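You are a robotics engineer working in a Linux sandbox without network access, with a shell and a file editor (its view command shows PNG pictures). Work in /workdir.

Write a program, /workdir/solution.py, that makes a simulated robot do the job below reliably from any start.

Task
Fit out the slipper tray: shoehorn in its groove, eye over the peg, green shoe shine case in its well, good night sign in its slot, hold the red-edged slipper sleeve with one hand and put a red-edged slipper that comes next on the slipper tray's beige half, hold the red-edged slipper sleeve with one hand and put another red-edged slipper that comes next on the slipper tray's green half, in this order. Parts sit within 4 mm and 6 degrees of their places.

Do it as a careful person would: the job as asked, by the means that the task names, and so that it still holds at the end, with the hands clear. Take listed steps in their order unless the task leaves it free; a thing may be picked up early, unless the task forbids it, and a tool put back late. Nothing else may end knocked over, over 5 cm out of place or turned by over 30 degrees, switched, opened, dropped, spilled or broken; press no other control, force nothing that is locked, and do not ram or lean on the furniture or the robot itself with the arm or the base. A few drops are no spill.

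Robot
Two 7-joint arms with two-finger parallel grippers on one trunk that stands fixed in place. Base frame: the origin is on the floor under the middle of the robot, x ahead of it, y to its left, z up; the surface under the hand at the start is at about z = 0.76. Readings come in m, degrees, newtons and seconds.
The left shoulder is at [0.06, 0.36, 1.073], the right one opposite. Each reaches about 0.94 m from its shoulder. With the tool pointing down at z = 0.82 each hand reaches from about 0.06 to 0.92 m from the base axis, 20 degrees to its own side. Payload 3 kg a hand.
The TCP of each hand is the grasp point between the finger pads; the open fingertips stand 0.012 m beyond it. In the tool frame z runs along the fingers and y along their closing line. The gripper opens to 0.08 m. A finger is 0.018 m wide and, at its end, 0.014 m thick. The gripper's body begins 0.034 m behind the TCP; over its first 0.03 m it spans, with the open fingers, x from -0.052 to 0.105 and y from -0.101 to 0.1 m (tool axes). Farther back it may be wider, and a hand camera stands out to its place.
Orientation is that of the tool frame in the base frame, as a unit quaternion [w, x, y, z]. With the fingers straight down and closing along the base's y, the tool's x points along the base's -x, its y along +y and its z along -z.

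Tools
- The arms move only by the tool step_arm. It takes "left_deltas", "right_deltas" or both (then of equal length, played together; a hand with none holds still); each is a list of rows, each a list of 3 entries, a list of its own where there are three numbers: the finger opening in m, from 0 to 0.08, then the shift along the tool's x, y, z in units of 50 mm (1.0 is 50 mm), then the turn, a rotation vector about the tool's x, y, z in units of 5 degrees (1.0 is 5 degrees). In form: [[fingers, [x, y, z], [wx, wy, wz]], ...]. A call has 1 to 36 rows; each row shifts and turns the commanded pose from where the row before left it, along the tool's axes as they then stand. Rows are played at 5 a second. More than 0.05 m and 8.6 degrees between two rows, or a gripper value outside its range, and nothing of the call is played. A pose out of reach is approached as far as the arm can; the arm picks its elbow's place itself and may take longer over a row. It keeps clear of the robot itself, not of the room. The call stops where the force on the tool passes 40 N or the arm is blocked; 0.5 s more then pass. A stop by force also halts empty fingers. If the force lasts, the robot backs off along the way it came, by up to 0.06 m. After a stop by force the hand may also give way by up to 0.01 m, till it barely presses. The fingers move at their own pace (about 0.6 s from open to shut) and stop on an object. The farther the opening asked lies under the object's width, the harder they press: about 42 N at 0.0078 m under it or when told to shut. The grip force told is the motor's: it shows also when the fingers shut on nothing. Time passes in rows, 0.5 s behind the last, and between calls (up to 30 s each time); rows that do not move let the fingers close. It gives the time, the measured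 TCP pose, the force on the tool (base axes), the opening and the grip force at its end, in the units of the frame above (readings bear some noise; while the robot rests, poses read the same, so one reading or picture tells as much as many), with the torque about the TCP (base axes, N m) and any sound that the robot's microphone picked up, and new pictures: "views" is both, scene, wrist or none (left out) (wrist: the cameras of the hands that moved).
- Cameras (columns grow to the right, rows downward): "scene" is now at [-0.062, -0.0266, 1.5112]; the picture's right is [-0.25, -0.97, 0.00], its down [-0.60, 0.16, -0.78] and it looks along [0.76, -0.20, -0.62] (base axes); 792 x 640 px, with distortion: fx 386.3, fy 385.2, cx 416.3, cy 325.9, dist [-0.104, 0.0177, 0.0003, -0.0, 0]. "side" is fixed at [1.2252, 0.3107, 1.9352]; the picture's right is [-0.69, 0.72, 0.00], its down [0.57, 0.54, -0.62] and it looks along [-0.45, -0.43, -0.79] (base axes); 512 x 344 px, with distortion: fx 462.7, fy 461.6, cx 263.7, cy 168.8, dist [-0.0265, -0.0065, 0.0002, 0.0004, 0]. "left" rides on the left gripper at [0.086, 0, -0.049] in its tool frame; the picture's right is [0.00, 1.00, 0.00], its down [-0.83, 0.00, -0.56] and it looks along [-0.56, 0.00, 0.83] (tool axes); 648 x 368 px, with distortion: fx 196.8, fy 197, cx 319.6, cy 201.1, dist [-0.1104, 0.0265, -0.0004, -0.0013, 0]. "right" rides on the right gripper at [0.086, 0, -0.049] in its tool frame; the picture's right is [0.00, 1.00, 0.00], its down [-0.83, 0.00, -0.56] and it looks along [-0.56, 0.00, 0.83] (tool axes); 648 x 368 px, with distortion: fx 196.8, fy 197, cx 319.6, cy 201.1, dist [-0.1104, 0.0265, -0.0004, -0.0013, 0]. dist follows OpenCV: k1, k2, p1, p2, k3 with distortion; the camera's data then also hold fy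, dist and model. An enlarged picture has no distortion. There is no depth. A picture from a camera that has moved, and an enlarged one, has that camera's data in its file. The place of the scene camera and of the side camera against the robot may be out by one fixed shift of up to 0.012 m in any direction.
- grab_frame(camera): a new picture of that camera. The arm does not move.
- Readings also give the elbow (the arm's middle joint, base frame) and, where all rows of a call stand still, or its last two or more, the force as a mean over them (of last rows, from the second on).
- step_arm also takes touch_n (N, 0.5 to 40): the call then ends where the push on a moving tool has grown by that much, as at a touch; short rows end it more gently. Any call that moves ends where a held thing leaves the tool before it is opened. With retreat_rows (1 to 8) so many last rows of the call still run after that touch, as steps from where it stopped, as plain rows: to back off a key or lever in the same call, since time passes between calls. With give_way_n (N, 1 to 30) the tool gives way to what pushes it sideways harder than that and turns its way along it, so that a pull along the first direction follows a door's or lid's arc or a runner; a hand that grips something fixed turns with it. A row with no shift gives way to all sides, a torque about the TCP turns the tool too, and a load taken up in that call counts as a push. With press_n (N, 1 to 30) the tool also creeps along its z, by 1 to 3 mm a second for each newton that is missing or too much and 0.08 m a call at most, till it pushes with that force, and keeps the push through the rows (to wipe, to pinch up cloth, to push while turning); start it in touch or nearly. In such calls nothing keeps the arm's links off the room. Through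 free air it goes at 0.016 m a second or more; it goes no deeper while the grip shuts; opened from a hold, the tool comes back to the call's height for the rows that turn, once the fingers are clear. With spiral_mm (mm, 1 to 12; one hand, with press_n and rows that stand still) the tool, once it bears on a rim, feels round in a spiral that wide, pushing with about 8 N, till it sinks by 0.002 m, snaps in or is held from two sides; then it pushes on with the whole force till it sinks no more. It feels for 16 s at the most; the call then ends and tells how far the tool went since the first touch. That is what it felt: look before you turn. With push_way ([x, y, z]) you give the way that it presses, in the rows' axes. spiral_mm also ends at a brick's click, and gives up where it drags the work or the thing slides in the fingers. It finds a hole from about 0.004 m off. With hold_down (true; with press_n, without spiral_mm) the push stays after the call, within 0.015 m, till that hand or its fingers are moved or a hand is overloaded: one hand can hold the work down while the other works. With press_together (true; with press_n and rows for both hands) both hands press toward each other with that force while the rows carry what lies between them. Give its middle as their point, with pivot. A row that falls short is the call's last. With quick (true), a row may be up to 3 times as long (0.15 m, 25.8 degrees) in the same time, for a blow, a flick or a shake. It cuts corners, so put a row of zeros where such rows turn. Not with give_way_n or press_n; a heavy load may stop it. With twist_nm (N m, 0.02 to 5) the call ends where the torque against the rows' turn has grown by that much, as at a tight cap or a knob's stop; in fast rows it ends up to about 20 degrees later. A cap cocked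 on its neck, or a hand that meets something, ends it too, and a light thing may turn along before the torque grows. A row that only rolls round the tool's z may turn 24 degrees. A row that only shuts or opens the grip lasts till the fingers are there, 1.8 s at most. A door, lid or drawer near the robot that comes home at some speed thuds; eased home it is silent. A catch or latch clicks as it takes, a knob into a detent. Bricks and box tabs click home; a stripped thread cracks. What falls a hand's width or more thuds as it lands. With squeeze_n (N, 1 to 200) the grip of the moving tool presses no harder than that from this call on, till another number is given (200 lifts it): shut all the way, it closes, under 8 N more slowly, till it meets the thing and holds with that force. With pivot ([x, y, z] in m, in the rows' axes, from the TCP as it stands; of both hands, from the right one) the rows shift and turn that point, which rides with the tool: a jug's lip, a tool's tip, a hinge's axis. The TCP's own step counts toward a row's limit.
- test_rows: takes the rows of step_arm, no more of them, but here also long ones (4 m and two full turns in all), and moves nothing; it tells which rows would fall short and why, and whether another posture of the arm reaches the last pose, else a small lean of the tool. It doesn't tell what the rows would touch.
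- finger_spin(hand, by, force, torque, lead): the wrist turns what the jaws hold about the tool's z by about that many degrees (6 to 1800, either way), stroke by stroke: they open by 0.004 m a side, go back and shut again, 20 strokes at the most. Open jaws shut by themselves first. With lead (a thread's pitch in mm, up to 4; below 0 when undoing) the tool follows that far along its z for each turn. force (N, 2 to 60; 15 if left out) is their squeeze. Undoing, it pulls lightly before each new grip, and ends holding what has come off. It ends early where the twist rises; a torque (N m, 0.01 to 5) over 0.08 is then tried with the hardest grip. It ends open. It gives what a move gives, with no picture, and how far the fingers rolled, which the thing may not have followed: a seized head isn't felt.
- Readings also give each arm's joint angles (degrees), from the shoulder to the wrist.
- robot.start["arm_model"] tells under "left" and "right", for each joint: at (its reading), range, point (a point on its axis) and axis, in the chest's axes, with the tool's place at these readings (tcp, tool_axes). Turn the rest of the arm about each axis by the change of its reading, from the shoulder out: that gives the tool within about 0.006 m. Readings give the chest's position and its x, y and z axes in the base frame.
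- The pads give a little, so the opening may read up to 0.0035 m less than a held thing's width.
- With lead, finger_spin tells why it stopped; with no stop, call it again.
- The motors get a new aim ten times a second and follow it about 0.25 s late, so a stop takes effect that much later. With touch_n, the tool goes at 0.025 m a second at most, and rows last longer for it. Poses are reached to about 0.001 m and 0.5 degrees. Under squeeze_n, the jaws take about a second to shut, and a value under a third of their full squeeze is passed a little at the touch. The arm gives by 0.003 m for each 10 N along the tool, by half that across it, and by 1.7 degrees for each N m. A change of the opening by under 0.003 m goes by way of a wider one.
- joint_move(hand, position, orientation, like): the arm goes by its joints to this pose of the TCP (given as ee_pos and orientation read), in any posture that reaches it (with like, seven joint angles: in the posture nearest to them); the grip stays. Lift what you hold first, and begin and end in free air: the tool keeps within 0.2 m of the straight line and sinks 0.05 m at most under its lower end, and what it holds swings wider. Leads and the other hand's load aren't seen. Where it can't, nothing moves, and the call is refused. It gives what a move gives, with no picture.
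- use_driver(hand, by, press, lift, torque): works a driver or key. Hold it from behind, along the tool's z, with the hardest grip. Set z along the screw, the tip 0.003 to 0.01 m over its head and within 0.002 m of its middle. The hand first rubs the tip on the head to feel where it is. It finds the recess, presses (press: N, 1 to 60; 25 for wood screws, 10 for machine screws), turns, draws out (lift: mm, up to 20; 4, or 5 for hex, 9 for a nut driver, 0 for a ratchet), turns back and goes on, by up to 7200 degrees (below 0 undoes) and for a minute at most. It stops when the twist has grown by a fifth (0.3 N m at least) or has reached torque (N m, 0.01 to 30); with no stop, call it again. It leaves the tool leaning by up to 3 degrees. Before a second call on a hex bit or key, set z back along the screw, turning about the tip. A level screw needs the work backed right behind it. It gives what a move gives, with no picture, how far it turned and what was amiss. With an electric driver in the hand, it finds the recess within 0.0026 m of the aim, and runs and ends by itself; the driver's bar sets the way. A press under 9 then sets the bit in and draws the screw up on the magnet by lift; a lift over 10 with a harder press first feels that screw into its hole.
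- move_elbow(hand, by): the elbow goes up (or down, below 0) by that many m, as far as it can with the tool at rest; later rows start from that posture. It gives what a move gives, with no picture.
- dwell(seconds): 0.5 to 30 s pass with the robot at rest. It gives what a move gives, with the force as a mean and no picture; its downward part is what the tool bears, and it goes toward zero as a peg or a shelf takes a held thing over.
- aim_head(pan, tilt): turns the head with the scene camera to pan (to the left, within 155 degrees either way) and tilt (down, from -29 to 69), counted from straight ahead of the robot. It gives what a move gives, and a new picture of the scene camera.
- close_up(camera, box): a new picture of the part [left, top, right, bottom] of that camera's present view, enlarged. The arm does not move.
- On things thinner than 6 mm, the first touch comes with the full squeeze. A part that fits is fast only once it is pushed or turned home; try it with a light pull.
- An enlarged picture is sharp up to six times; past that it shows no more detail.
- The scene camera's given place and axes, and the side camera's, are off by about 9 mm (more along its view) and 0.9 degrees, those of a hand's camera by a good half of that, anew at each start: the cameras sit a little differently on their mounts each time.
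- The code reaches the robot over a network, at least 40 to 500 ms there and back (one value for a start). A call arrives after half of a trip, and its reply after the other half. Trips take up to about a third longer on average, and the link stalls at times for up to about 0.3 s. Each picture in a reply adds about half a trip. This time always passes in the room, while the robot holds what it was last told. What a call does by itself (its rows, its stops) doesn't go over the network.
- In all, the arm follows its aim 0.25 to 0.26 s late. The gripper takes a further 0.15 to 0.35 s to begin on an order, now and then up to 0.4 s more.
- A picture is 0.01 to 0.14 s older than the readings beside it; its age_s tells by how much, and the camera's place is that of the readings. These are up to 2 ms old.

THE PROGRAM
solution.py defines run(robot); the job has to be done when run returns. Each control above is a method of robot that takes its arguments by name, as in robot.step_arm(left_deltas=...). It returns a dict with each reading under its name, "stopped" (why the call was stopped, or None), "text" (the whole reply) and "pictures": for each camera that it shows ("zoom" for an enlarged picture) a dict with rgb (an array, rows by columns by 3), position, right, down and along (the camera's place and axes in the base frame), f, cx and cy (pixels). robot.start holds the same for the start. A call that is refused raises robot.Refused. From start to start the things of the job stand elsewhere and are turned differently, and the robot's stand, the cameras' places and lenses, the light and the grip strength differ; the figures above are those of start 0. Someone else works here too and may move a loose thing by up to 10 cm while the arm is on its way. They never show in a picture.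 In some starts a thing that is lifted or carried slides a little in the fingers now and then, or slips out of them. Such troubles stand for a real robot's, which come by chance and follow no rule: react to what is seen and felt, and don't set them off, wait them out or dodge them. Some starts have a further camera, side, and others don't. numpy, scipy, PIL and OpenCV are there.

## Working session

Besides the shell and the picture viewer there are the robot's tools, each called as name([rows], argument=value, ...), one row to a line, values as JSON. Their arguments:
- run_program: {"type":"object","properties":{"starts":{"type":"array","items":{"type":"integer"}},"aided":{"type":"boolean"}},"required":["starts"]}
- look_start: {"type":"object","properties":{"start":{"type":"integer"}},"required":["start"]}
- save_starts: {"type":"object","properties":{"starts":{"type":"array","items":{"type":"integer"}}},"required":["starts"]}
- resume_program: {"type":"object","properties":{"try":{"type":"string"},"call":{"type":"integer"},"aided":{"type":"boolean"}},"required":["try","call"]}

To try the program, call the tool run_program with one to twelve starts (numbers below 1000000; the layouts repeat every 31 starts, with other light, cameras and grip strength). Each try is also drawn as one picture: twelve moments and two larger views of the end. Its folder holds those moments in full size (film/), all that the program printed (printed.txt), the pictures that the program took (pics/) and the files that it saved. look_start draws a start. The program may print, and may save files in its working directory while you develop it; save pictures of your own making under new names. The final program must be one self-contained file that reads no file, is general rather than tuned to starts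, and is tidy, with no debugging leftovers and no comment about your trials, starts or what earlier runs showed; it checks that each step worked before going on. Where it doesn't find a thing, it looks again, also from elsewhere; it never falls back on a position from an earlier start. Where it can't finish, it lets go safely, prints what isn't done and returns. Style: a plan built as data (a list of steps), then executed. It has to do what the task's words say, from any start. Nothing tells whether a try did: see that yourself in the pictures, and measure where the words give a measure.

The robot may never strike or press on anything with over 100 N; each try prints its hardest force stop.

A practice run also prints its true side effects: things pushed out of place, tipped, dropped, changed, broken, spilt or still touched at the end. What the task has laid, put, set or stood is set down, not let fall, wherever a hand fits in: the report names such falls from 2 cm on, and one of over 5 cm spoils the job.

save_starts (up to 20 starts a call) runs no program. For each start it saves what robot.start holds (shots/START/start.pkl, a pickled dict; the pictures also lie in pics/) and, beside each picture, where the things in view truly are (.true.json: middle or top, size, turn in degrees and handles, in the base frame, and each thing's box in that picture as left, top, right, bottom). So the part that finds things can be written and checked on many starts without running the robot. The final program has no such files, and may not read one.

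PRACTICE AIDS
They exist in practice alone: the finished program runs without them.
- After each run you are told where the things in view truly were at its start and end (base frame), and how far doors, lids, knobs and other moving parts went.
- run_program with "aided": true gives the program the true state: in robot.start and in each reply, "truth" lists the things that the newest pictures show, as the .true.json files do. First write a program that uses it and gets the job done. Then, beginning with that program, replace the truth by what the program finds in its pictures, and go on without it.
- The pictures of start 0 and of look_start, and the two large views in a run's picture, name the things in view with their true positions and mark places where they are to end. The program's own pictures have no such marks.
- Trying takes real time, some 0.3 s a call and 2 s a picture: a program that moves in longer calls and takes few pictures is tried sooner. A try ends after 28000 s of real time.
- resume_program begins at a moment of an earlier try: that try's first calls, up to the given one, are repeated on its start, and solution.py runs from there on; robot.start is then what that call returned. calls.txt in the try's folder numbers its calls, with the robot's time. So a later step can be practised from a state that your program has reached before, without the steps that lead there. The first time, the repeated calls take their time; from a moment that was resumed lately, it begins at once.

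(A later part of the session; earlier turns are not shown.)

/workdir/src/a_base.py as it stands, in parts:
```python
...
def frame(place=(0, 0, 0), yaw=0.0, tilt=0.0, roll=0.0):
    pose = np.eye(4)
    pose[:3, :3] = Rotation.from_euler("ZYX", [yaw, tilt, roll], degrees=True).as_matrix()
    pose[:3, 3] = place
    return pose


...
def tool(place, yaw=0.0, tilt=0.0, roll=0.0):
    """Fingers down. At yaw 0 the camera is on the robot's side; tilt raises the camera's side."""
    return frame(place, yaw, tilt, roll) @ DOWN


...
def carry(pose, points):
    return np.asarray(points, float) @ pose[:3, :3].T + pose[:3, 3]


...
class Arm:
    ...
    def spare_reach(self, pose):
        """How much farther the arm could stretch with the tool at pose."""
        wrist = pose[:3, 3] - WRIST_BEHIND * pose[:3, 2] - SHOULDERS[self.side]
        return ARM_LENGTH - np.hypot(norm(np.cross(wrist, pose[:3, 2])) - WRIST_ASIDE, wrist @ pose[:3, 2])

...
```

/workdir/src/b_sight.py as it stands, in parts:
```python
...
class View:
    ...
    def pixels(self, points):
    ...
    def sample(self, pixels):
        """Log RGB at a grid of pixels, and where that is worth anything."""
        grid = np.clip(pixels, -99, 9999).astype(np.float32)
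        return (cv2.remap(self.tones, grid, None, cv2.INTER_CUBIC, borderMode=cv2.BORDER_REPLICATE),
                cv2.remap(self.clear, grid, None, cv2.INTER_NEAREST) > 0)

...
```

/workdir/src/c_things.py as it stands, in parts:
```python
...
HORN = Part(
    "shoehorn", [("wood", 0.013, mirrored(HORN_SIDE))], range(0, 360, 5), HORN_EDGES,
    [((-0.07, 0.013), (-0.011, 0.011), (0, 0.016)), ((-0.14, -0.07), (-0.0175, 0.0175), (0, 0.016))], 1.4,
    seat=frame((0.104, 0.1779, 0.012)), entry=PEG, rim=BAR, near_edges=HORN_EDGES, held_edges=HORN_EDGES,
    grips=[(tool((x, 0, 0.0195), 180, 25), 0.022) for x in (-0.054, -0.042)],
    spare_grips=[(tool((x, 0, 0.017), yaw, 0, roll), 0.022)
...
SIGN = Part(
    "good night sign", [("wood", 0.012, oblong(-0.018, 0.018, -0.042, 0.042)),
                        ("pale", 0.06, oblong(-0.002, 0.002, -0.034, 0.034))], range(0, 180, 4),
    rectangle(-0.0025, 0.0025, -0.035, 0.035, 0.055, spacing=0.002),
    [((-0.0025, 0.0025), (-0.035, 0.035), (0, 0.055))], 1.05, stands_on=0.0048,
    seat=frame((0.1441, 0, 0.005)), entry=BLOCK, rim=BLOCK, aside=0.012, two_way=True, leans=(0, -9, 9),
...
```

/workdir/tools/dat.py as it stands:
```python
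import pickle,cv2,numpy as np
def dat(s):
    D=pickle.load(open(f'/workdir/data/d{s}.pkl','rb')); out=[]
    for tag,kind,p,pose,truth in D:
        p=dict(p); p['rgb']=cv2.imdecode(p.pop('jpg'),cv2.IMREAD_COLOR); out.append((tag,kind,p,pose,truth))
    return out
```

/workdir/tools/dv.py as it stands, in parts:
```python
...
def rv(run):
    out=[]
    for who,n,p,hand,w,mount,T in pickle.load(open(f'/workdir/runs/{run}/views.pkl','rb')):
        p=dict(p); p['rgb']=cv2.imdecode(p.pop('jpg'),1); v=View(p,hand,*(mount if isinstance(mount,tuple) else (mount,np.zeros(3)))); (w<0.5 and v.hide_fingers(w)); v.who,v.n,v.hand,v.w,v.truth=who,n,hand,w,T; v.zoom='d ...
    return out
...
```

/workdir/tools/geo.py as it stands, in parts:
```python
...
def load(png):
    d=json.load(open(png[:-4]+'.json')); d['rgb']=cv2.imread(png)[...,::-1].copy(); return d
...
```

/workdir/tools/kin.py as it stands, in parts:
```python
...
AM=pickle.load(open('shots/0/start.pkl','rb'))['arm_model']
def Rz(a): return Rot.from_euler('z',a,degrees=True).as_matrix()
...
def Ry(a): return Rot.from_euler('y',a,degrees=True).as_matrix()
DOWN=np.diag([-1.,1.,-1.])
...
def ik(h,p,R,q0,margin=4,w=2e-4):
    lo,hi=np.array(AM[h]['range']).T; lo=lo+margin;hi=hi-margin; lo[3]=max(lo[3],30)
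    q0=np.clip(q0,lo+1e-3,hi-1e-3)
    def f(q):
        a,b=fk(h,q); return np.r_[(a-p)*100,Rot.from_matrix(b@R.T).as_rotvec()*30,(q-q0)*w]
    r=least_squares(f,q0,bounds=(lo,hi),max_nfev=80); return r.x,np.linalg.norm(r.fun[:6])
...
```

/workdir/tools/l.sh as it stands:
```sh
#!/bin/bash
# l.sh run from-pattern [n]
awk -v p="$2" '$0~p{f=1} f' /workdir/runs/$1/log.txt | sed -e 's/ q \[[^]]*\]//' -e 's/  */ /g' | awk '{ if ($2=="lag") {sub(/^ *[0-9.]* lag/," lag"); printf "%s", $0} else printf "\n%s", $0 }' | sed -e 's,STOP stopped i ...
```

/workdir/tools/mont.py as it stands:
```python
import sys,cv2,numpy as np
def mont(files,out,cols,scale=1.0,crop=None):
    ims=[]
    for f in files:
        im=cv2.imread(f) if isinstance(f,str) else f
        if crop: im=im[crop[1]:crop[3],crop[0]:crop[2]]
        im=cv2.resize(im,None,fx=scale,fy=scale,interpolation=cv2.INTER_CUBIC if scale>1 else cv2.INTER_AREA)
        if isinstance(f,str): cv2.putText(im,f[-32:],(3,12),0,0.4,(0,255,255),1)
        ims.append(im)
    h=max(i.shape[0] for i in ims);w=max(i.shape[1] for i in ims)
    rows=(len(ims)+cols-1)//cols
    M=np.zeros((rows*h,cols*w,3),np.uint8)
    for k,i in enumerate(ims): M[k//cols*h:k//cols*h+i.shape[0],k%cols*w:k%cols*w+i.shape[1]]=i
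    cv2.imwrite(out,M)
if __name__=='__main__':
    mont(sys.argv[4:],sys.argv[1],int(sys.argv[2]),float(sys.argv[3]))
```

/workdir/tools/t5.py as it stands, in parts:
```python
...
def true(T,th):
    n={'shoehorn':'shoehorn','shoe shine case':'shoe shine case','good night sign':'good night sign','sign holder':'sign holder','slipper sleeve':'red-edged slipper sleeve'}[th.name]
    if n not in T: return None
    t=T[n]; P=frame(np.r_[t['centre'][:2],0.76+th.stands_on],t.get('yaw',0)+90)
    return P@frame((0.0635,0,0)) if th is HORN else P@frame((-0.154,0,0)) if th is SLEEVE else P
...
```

View /tmp/a.png

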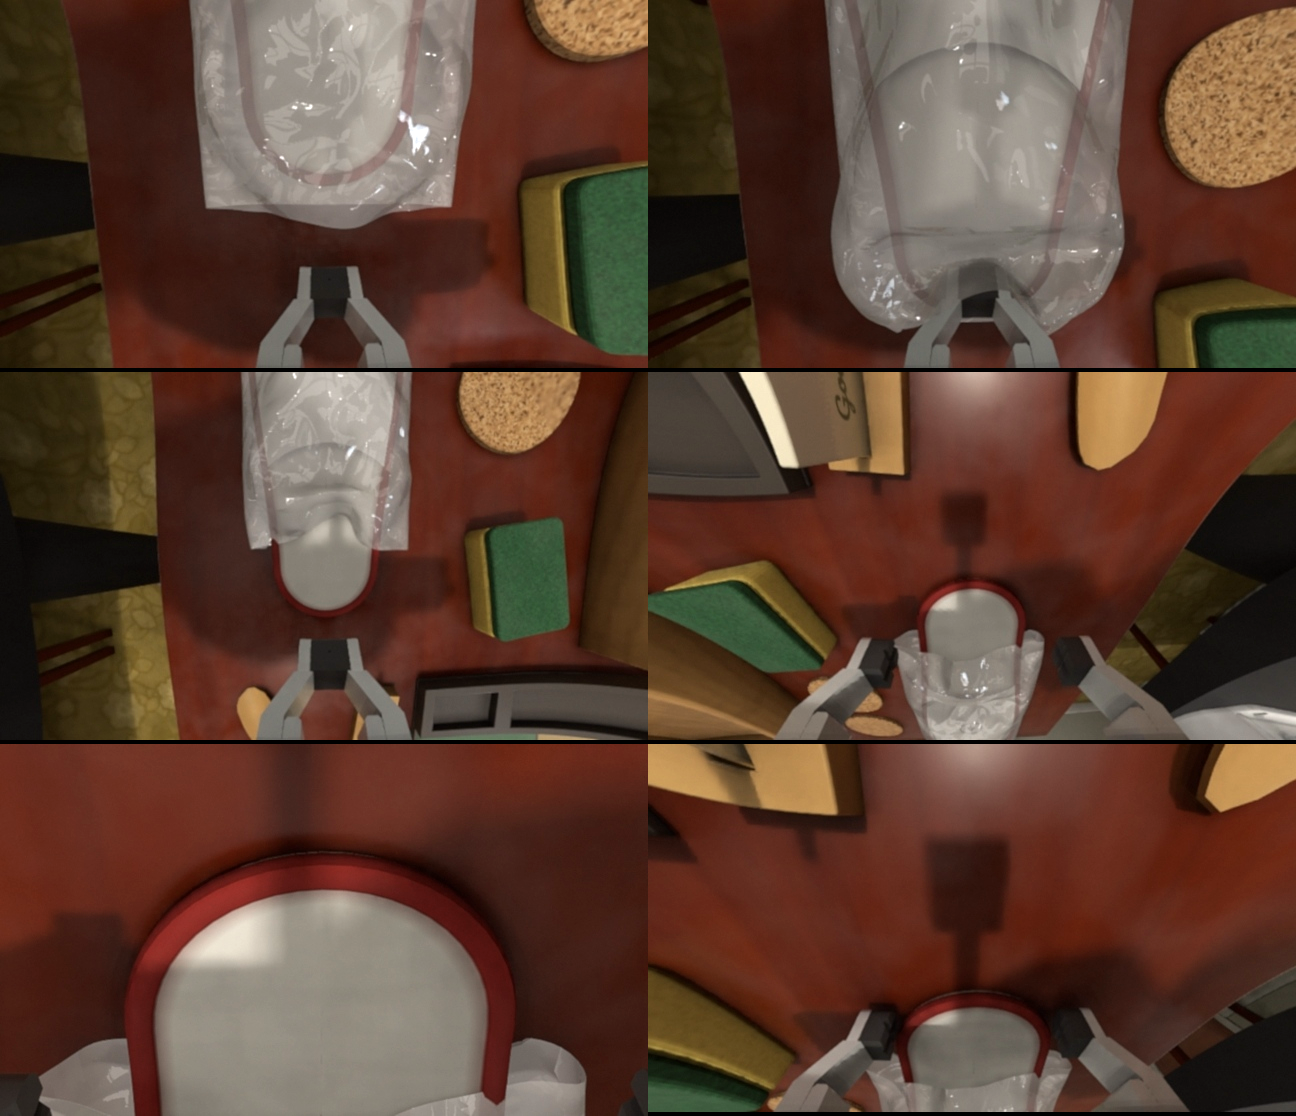

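```bash
cd /workdir; cat > /tmp/m.py <<'E'
exec(open('/workdir/tools/dv.py').read())
V=[v for v in rv('024_start13') if v.n in (49,52,56)]
F=frame((0.588,-0.0375,0.76),89.5)
def plan(v,F,z,x0=-0.02,x1=0.07,c=0.0002):
    x,y=np.meshgrid(np.arange(x0,x1,c),np.arange(-0.05,0.05,c))
    t,cl=v.sample(v.pixels(carry(F,np.stack([x,y,0*x+z],-1)))); return x,y,t,cl
ims=[]
for v in V:
    x,y,t,cl=plan(v,F,0.0075)
    w=(t[...,1]-t[...,0]>-0.5)
    out=[]
    for xx in (-0.006,0,0.005,0.01,0.02,0.03,0.04):
        j=np.argmin(abs(x[0]-xx)); c=250
        if w[c,j]:
            a=c; b=c
            while a>0 and w[a,j]: a-=1
            while b<499 and w[b,j]: b+=1
            out.append('%g: %.1f %.1f'%(xx*1e3,y[a,0]*1e3,y[b,0]*1e3))
    print(v.n,v.zoom,'tip',x[0,np.argmax(w[250])]*1e3,out)
    ims.append(np.clip(np.exp(t)[...,::-1]*1.3,0,255).astype(np.uint8))
mont(ims,'/tmp/a.png',4,0.6)
E
python3 /tmp/m.py; ls runs/018_start14 runs/017_start14 runs/016_start14; ls runs/018_start14/pics | wc -l;  ls runs/017_start14/pics | head -60 | tr '\n' ' '
```

```text
49 False tip -8.800000000000068 ['-6: -15.2 14.6', '0: -25.2 24.4', '5: -30.2 29.4', '10: -33.4 33.0', '20: -37.4 37.0', '30: -38.8 38.2', '40: -39.4 38.8']
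52 False tip -10.400000000000059 ['-6: -16.8 17.4', '0: -25.0 25.2', '5: -29.2 29.6', '10: -32.2 32.8', '20: -36.6 36.8', '30: -38.6 38.6', '40: -39.4 39.6']
52 True tip -10.00000000000006 ['-6: -15.8 16.6', '0: -24.2 25.0', '5: -28.8 29.4', '10: -32.2 32.6', '20: -36.4 36.6', '30: -38.4 38.4', '40: -39.2 39.0']
56 False tip -11.200000000000054 ['-6: -17.4 18.0', '0: -24.6 25.8', '5: -28.4 29.8', '10: -32.0 33.0', '20: -36.2 37.2', '30: -38.6 39.6', '40: -39.8 40.8']
runs/016_start14:
calls.txt
film
film.png
log.txt
pics
printed.txt
solution.py

runs/017_start14:
calls.txt
film
film.png
log.txt
pics
printed.txt
solution.py

runs/018_start14:
calls.txt
film
film.png
log.txt
pics
printed.txt
solution.py
24
050_scene.json 050_scene.png 051_zoom.json 051_zoom.png 061_zoom.json 061_zoom.png 067_zoom.json 067_zoom.png 077_zoom.json 077_zoom.png 083_zoom.json 083_zoom.png 093_zoom.json 093_zoom.png 099_zoom.json 099_zoom.png 109_zoom.json 109_zoom.png 115_zoom.json 115_zoom.png 124_zoom.json 124_zoom.png 130_zoom.json 130_zoom.png 140_zoom.json 140_zoom.png 
```

View /tmp/a.png

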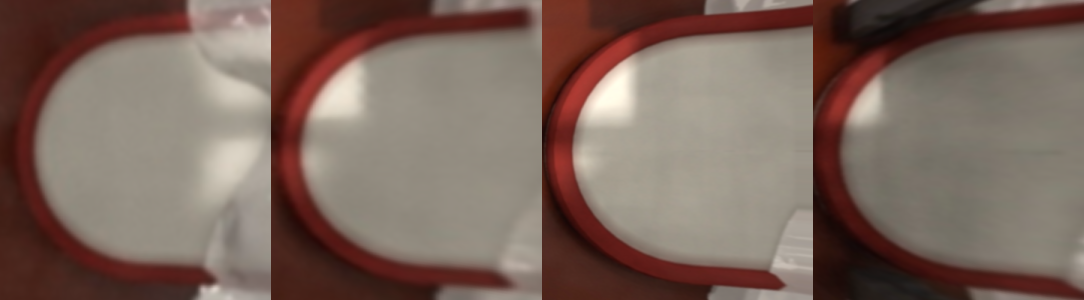

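```bash
cd /workdir; cat > /tmp/m.py <<'E'
exec(open('/workdir/tools/dv.py').read())
class A(Arm):
    def __init__(s,side): s.side=side
R=A('right');L=A('left')
for ty in (-0.15,-0.2,-0.25,-0.3):
    out=[]
    for nm,P in (('horn',HORN.seat@HORN.grips[0][0]),('sign',SIGN.seat@SIGN.grips[0][0]),('lay',tool((0.066,-0.13,0.02),90)),('layhi',tool((0.066,-0.13,0.15),90))):
        out.append('%s %.0f'%(nm,1e3*next(d for d in np.arange(-0.05,0.2,0.001) if R.spare_reach(frame((0.826-d,ty-0.025,0.76))@P)>0.009)))
    y0=ty+0.22
    print(ty,out,'drag',R.spare_reach(tool((0.59,y0+0.13,0.787),-90,30)),R.spare_reach(tool((0.59,y0+0.13,0.787),-90,38)),'pinch',R.spare_reach(tool((0.59,y0+0.05,0.775),90)))
import json,glob
for s in range(31):
    f=glob.glob(f'/workdir/shots/{s}/pics/*scene.true.json')
    if not f: continue
    T={}
    for g in glob.glob(f'/workdir/shots/{s}/pics/*.true.json'):
        J=json.load(open(g)); J=J['things'] if isinstance(J,dict) and 'things' in J else J
        for t in J: T[t['name']]=t
    c=lambda n:(np.round(np.array(T[n].get('centre',T[n].get('top',T[n].get('middle'))))[:2]*1e3).astype(int).tolist() if n in T else None)
    sl=c('red-edged slipper sleeve'); h=c('sign holder')
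    print(s,'sleeve',sl,'holder',h, 'dy',None if not(sl and h) else h[1]-(sl[1]-154),T.get('sign holder',{}).get('turn_deg',T.get('sign holder',{}).get('turn')))
E
python3 /tmp/m.py
```

```text
-0.15 ['horn 38', 'sign 41', 'lay 42', 'layhi 38'] drag 0.08859059711542072 0.09727343434629587 pinch 0.08537884381177918
-0.2 ['horn 15', 'sign 31', 'lay 40', 'layhi 36'] drag 0.12049666597634812 0.12849053615193107 pinch 0.11758017503285689
-0.25 ['horn -4', 'sign 24', 'lay 41', 'layhi 37'] drag 0.15015497333718464 0.15734384356271713 pinch 0.14755748402764934
-0.3 ['horn -20', 'sign 21', 'lay 45', 'layhi 42'] drag 0.17723631526844175 0.18348033645931716 pinch 0.17499520094273724
0 sleeve [590, 74] holder [598, -147] dy -67 None
1 sleeve [590, 174] holder [594, -62] dy -82 None
2 sleeve [590, 124] holder [625, -91] dy -61 None
3 sleeve [590, 224] holder [625, 14] dy -56 None
4 sleeve [590, 224] holder [591, 3] dy -67 None
5 sleeve [590, 224] holder [648, 0] dy -70 None
6 sleeve [590, 224] holder [655, -9] dy -79 None
7 sleeve [590, 224] holder [635, 21] dy -49 None
8 sleeve [590, 124] holder [618, -133] dy -103 None
9 sleeve [590, 74] holder [617, -157] dy -77 None
10 sleeve [590, 124] holder [595, -111] dy -81 None
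11 sleeve [590, 74] holder [617, -168] dy -88 None
12 sleeve [590, 74] holder [643, -226] dy -146 None
13 sleeve [590, 74] holder [632, -166] dy -86 None
14 sleeve [590, 224] holder [614, -85] dy -155 None
15 sleeve [590, 224] holder [619, -33] dy -103 None
16 sleeve [590, 224] holder [647, 9] dy -61 None
17 sleeve [590, 174] holder [639, -78] dy -98 None
18 sleeve [590, 124] holder [638, -186] dy -156 None
19 sleeve [590, 224] holder [596, -52] dy -122 None
20 sleeve [590, 224] holder [611, 11] dy -59 None
21 sleeve [590, 124] holder [628, -130] dy -100 None
22 sleeve [590, 224] holder [623, -10] dy -80 None
23 sleeve [590, 74] holder [650, -171] dy -91 None
24 sleeve [590, 124] holder [611, -98] dy -68 None
25 sleeve [590, 74] holder [651, -169] dy -89 None
26 sleeve [590, 174] holder [633, -54] dy -74 None
27 sleeve [590, 174] holder [634, -82] dy -102 None
28 sleeve [590, 224] holder [650, -8] dy -78 None
29 sleeve [590, 224] holder [598, -30] dy -100 None
30 sleeve [590, 174] holder [636, -86] dy -106 None
```

```bash
cd /workdir; for r in 022_start0 022_start11; do grep -n -B7 -A1 "left the tool" runs/$r/log.txt | grep -v lag | sed -e 's/ q \[[^]]*\]//' -e 's/  */ /g' | cut -c1-210; echo; done; tools/l.sh 024_start19 "draw_tray" 40 190 | grep -E "press|fit" | head -14; cat runs/024_start18/calls.txt | sed -n 36,42p | cut -c1-200; cat runs/024_start18/printed.txt | tail -22 | cut -c1-220
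```

```text
90- 92.7 #51 feel<pick<fit_part r 5 [ 607.2 -333.9 784.5 59.4 12.2 0.2] F [-0.3, 0.6, 1.2] w48.3 
92- 95.0 #52 grip<pick<fit_part r 2 [ 607.1 -333.9 784.5 59.4 12.2 0.2] F [0.2, 0.2, -0.3] w33.6 
94- 96.5 #53 move<nudge<pick r 3 [ 607.2 -333.7 800.5 59.4 12.2 0.2] F [0.0, 0.3, -0.5] w33.6 
96: 99.8 #54 move<travel<insert r 11 [ 756.8 -144.9 822.6 -0.6 12.1 0.1] F [-0.8, -0.3, 0.5] w9.6 STOP stopped in row 11 (right hand): the held thing left the tool; the comm 
98: 99.8 FAIL the right arm did not arrive: stopped in row 11 (right hand): the held thing left the tool; the commanded pose is now the measured one

73- 70.6 #42 feel<pick<fit_part r 5 [ 513.3 -256.6 785.2 171.3 12. 0.2] F [-0.8, 0.5, -0.5] w48.2 
75- 72.7 #43 grip<pick<fit_part r 2 [ 513.3 -256.6 785.3 171.4 12. 0.1] F [0.3, -0.8, -0.5] w33.4 
77- 74.1 #44 move<nudge<pick r 3 [ 514.4 -256.9 800.6 171.3 12. 0.2] F [0.4, -0.6, -0.8] w33.6 
79: 75.3 #45 move<travel<insert r 9 [ 515.3 -257.4 808.7 171.2 12. 0. ] F [-0.1, -0.2, 0.9] w0.0 STOP stopped in row 2 (right hand): the held thing left the tool; the comma 
81: 75.3 FAIL the right arm did not arrive: stopped in row 2 (right hand): the held thing left the tool; the commanded pose is now the measured one

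 27.0 fit check_tray #13 share 0.93 change [-0.1 0.1 -0.1 -0. -0.1 0.1] at [ 825.3 -174. 760. -0. -0.1 0.1]
 32.2 #16 press<draw_tray<run r 2 [ 790.9 -141.5 778.7 180. 11.8 0.1] F [-3.2, -0.8, 5.7] w0.0  lag [ 0.1 0. -0.1] [0. 0. 0.]
 34.3 #17 press<draw_tray<run r 6 [ 748.9 -140.7 778.8 179.9 12.2 -0. ] F [2.2, -1.0, 4.9] w0.0  lag [1. 0.8 0.1] [ 0.1 -0.4 -0.1]
 35.6 fit check_tray #19 share 0.58 change [ 0.8 0.2 -0. -0. -0. -0.9] at [ 787. -173.8 760.1 -0. -0. -0.8]
 35.6 fit check_tray #19 share 0.94 change [ 1.1 0.2 -0.1 -0. -0. -1.1] at [ 794.4 -173.8 760.1 -0. -0. -1. ]
 37.3 fit check_tray #21 share 0.92 change [-0.1 0.2 -0. -0. -0.1 0. ] at [ 794.3 -173.6 760.1 -0. -0.1 -1. ]
 42.4 #24 press<draw_tray<run r 2 [ 759.8 -140.5 779.1 179.1 11.9 0. ] F [-2.7, -1.2, 5.9] w0.0  lag [ 0.1 -0.1 0. ] [-0. 0. 0.]
 43.6 #25 press<draw_tray<run r 2 [ 748.3 -140.5 779. 179. 12.1 -0.1] F [2.1, 0.8, 4.4] w0.0  lag [ 1.5 -0. -0.1] [ 0.1 -0.1 -0.1]
 44.9 fit check_tray #27 share 0.94 change [ 5.5 0.3 -0.1 -0. -0. -0.1] at [ 790.8 -173.4 760.1 -0. -0. -1.1]
 46.9 fit check_tray #29 share 0.92 change [-0.2 0. -0.2 -0. -0. -0. ] at [ 790.5 -173.4 760. -0. -0. -1.1]
 51.9 #32 press<draw_tray<run r 2 [ 756.9 -139.9 778.9 178.6 12.1 -0. ] F [-0.6, 0.4, 3.8] w0.0  lag [ 0.4 -0.1 0.9] [-0. -0. -0.1]
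 53.1 #33 press<draw_tray<run r 2 [ 746.9 -140. 778.8 178.6 12.2 -0. ] F [1.8, 0.5, 3.9] w0.0  lag [ 1. -0.1 -0.1] [-0. -0.1 0. ]
 54.5 fit check_tray #35 share 0.95 change [ 5.1 0.1 -0.2 -0. -0. -0. ] at [ 788.7 -173.4 759.9 -0. -0. -1.1]
 56.5 fit check_tray #37 share 0.92 change [ 0.2 -0.1 -0.1 -0. -0.1 -0. ] at [ 788.9 -173.5 760. -0. -0.1 -1.2]
36 70.6 s step_arm
37 72.1 s step_arm
38 75.8 s step_arm
39 77.1 s step_arm
40 78.4 s step_arm
41 78.6 s grab_frame
42 84.2 s step_arm
Traceback (most recent call last):
  File "solution.py", line 1047, in run
    R.move(G,pace=0.012); look()
    ~~~~~~^^^^^^^^^^^^^^
  File "solution.py", line 161, in move
    raise Setback(f"the {self.side} arm did not arrive: {stopped or 'out of reach'}")
<run_path>.Setback: the right arm did not arrive: out of reach
```

```bash
cd /workdir; cat > /tmp/m.py <<'E'
exec(open('/workdir/tools/dv.py').read())
ims=[]
for run in ('022_start0','022_start6','022_start13','022_start23','022_start5','021_start21'):
    V=rv(run); v=[v for v in V if v.who=='survey'][0]
    T=v.truth; c=T['shoe shine case']; P=frame((*c['centre'][:2],0.76),c.get('turn_deg',c.get('yaw_deg',0)))
    g=np.array(T["slipper tray's green half"]['top'])
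    pts=lambda c,r:(np.array(c)+np.stack(np.meshgrid(np.linspace(-r,r,9),np.linspace(-r,r,9),[0]),-1)[:,:,0])
    f=lambda c,r:np.exp(np.median(v.sample(v.pixels(pts(c,r)))[0].reshape(-1,3),0))
    print(run,'case',f((*c['centre'][:2],0.785),0.012),'mat',f(g+(0,0.07,0),0.03),'beige',f(g+(0.13,0.07,0),0.03),'bar',f(g+(0.02,0.178,0.014),0.003),'table',f((0.45,-0.4,0.76),0.01))
print(c)
im=cv2.imread('/workdir/runs/022_start0/film.png'); print(im.shape); cv2.imwrite('/tmp/a.png',im[600:,:])
E
python3 /tmp/m.py
```

```text
022_start0 case [123.32 127.72 110.38] mat [ 83.51 103.5   81.5 ] beige [143.56 127.29  92.05] bar [38.1  35.01 30.98] table [99.88 55.58 43.57]
022_start6 case [88.33 96.81 78.41] mat [59.79 71.5  53.83] beige [161.85 137.46  97.18] bar [56.63 47.89 40.28] table [122.78  60.33  44.6 ]
022_start13 case [137.65 141.83 124.46] mat [ 94.59 115.29  90.86] beige [159.29 138.14 100.38] bar [41.57 37.23 32.93] table [113.93  62.03  50.13]
022_start23 case [167.3  170.28 147.5 ] mat [108.43 133.44 103.41] beige [181.82 161.   114.27] bar [58.11 53.87 45.94] table [128.14  71.85  55.05]
022_start5 case [59.81 69.26 55.98] mat [68.88 81.56 63.15] beige [167.35 142.81 100.84] bar [63.53 54.69 46.85] table [121.93  60.82  44.38]
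021_start21 case [ 99.76 106.69  91.61] mat [67.91 84.79 65.35] beige [141.4  123.18  88.34] bar [40.26 35.3  32.21] table [100.12  52.81  40.82]
{'name': 'shoe shine case', 'centre': [0.634, -0.23, 0.773], 'size': [0.034, 0.06, 0.026], 'yaw': 163.0, 'tilt': 0, 'foot_top_z': [0.76, 0.786]}
(1000, 1280, 3)
```

View /tmp/a.png

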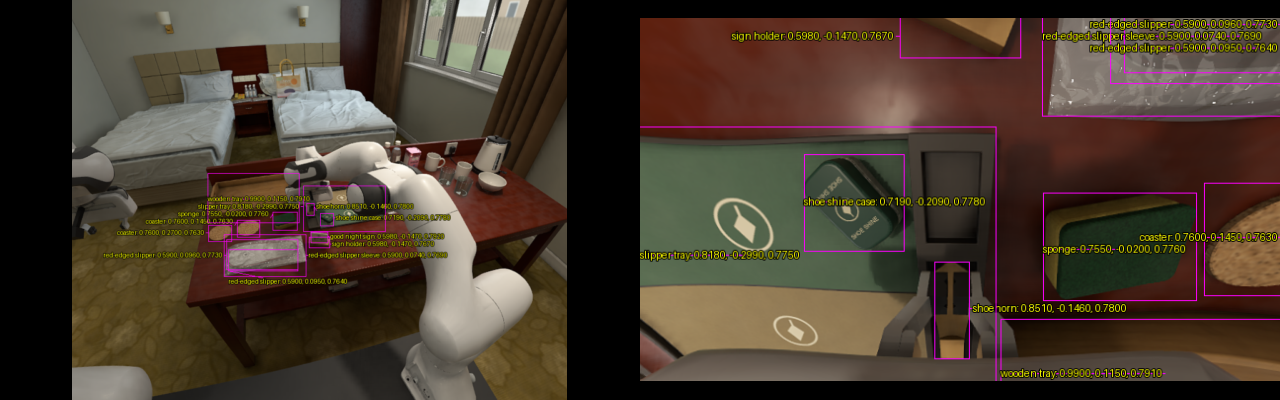

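```bash
cd /workdir; grep -E "#(22|34|38|42|47) " runs/024_start18/log.txt | sed 's/  */ /g' | cut -c1-200; grep -E " r [0-9]+ " runs/024_start14/log.txt | tail -3 | sed 's/  */ /g' | cut -c1-200; cat tools/kin.py | head -70; python3 -c "
import pickle; s=pickle.load(open('shots/14/start.pkl','rb')); print([j['range'] for j in s['arm_model']['right']['joints']] if 'joints' in s['arm_model']['right'] else s['arm_model']['right'].keys())"
```

```text
 43.6 #22 move<travel<run r 8 [ 590.5 -118.8 888.8 -90.1 30. 0.1] F [0.2, -0.5, -0.1] w0.1 q [14, 20, 6, 124, 49, 35, 70] 
 68.0 #34 move<run<<module> r 7 [590.3 89.6 799.3 -90.6 29.8 0.2] F [0.4, -0.1, 0.3] w0.1 q [30, 44, 10, 102, 47, 23, 86] 
 75.8 #38 press<run<<module> r 15 [590.2 4.4 786.8 -90.5 30. 0.4] F [0.0, 0.9, 7.6] w0.1 q [21, 40, 13, 111, 52, 22, 73] 
 84.2 #42 move<travel<run r 24 [588.6 -8.8 828.4 89.4 0. 0.2] F [-0.4, 0.6, 0.6] w80.0 q [14, 37, 21, 107, -19, 40, -44] 
 89.2 #47 feel<run<<module> r 9 [600.9 -6.5 783.3 92.6 -0. 0.3] F [0.1, -0.5, 0.9] w80.0 q [15, 43, 19, 103, -22, 38, -46] STOP stopped in row 8 (right hand): the force on the tool changed by as muc 
 31.9 #17 press<draw_tray<run r 6 [ 748.4 -140.1 778.8 180.2 12.3 0. ] F [3.0, 1.0, 5.1] w0.0 q [-4, 54, 25, 90, -43, 33, -136] 
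 33.0 #18 move<nudge<draw_tray r 2 [ 747.3 -140. 855.8 180.2 12.1 0. ] F [-0.6, -0.5, 0.3] w0.0 q [-7, 46, 30, 93, -39, 39, -139] 
 38.0 #20 move<travel<run r 27 [632.7 67.4 937.4 34.5 22.9 0.3] F [-0.2, -0.4, 0.0] w0.0 q [34, 69, 9, 26, -6, 108, 4] 
import numpy as np,pickle,json,glob
from scipy.spatial.transform import Rotation as Rot
from scipy.optimize import least_squares
np.set_printoptions(suppress=True,linewidth=200,precision=3)
AM=pickle.load(open('shots/0/start.pkl','rb'))['arm_model']
def Rz(a): return Rot.from_euler('z',a,degrees=True).as_matrix()
def Rx(a): return Rot.from_euler('x',a,degrees=True).as_matrix()
def Ry(a): return Rot.from_euler('y',a,degrees=True).as_matrix()
DOWN=np.diag([-1.,1.,-1.])
def fk(h,q,pts=False):
    m=AM[h]; R=np.eye(3); t=np.array([0,0,1.073]); P=[];A=[]
    for a,p,d in zip(m['axis'],m['point'],np.radians(np.array(q)-m['at'])):
        a=np.array(a)/np.linalg.norm(a); P.append(R@p+t); A.append(R@a)
        K=np.array([[0,-a[2],a[1]],[a[2],0,-a[0]],[-a[1],a[0],0]]); Ri=np.eye(3)+np.sin(d)*K+(1-np.cos(d))*K@K
        t=t+R@(p-Ri@p); R=R@Ri
    out=R@m['tcp']+t, R@np.array(m['tool_axes']).T
    return out+(np.array(P),np.array(A)) if pts else out
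def ik(h,p,R,q0,margin=4,w=2e-4):
    lo,hi=np.array(AM[h]['range']).T; lo=lo+margin;hi=hi-margin; lo[3]=max(lo[3],30)
    q0=np.clip(q0,lo+1e-3,hi-1e-3)
    def f(q):
        a,b=fk(h,q); return np.r_[(a-p)*100,Rot.from_matrix(b@R.T).as_rotvec()*30,(q-q0)*w]
    r=least_squares(f,q0,bounds=(lo,hi),max_nfev=80); return r.x,np.linalg.norm(r.fun[:6])
def layout(s):
    T={}
    for f in glob.glob(f'shots/{s}/pics/*.true.json'):
        for t in json.load(open(f))['things']: T[t['name']]=t
    return T
dict_keys(['at', 'range', 'point', 'axis', 'slides', 'tcp', 'tool_axes'])
```

```bash
cd /workdir; cat > /tmp/m.py <<'E'
exec(open('/workdir/tools/kin.py').read())
print(AM['right']['range'])
q0=[30,44,10,102,47,23,86]
for y in (0.09,0.14,0.19,0.21):
  for t in (30,38):
    q,e=ik('right',(0.59,y,0.787),Rz(-90)@Ry(t)@DOWN,q0); print(y,t,q.round(0),round(e,3))
q,e=ik('right',(0.59,0.1,0.96),Rz(-90)@Ry(42)@DOWN,q0); print(q.round(0),e)
E
python3 /tmp/m.py
```

```text
[[-164.0, 164.0], [-99.0, 99.0], [-164.0, 164.0], [6.0, 174.0], [-164.0, 164.0], [-33.0, 179.0], [-209.0, 119.0]]
0.09 30 [ 30.  45.  11. 101.  47.  23.  84.] 0.0
0.09 38 [ 21.  47.  19. 101.  56.  21.  71.] 0.0
0.14 30 [35. 49.  8. 93. 44. 24. 91.] 0.0
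0.14 38 [27. 51. 18. 94. 53. 21. 78.] 0.0
0.19 30 [39. 54.  7. 84. 39. 26. 99.] 0.0
0.19 38 [33. 55. 15. 86. 49. 22. 86.] 0.0
0.21 30 [ 41.  57.   6.  80.  38.  27. 102.] 0.0
0.21 38 [35. 57. 14. 82. 47. 23. 89.] 0.0
[ 24.  27.  14. 106.  55.  33.  82.] 2.7140725643923368e-06
```

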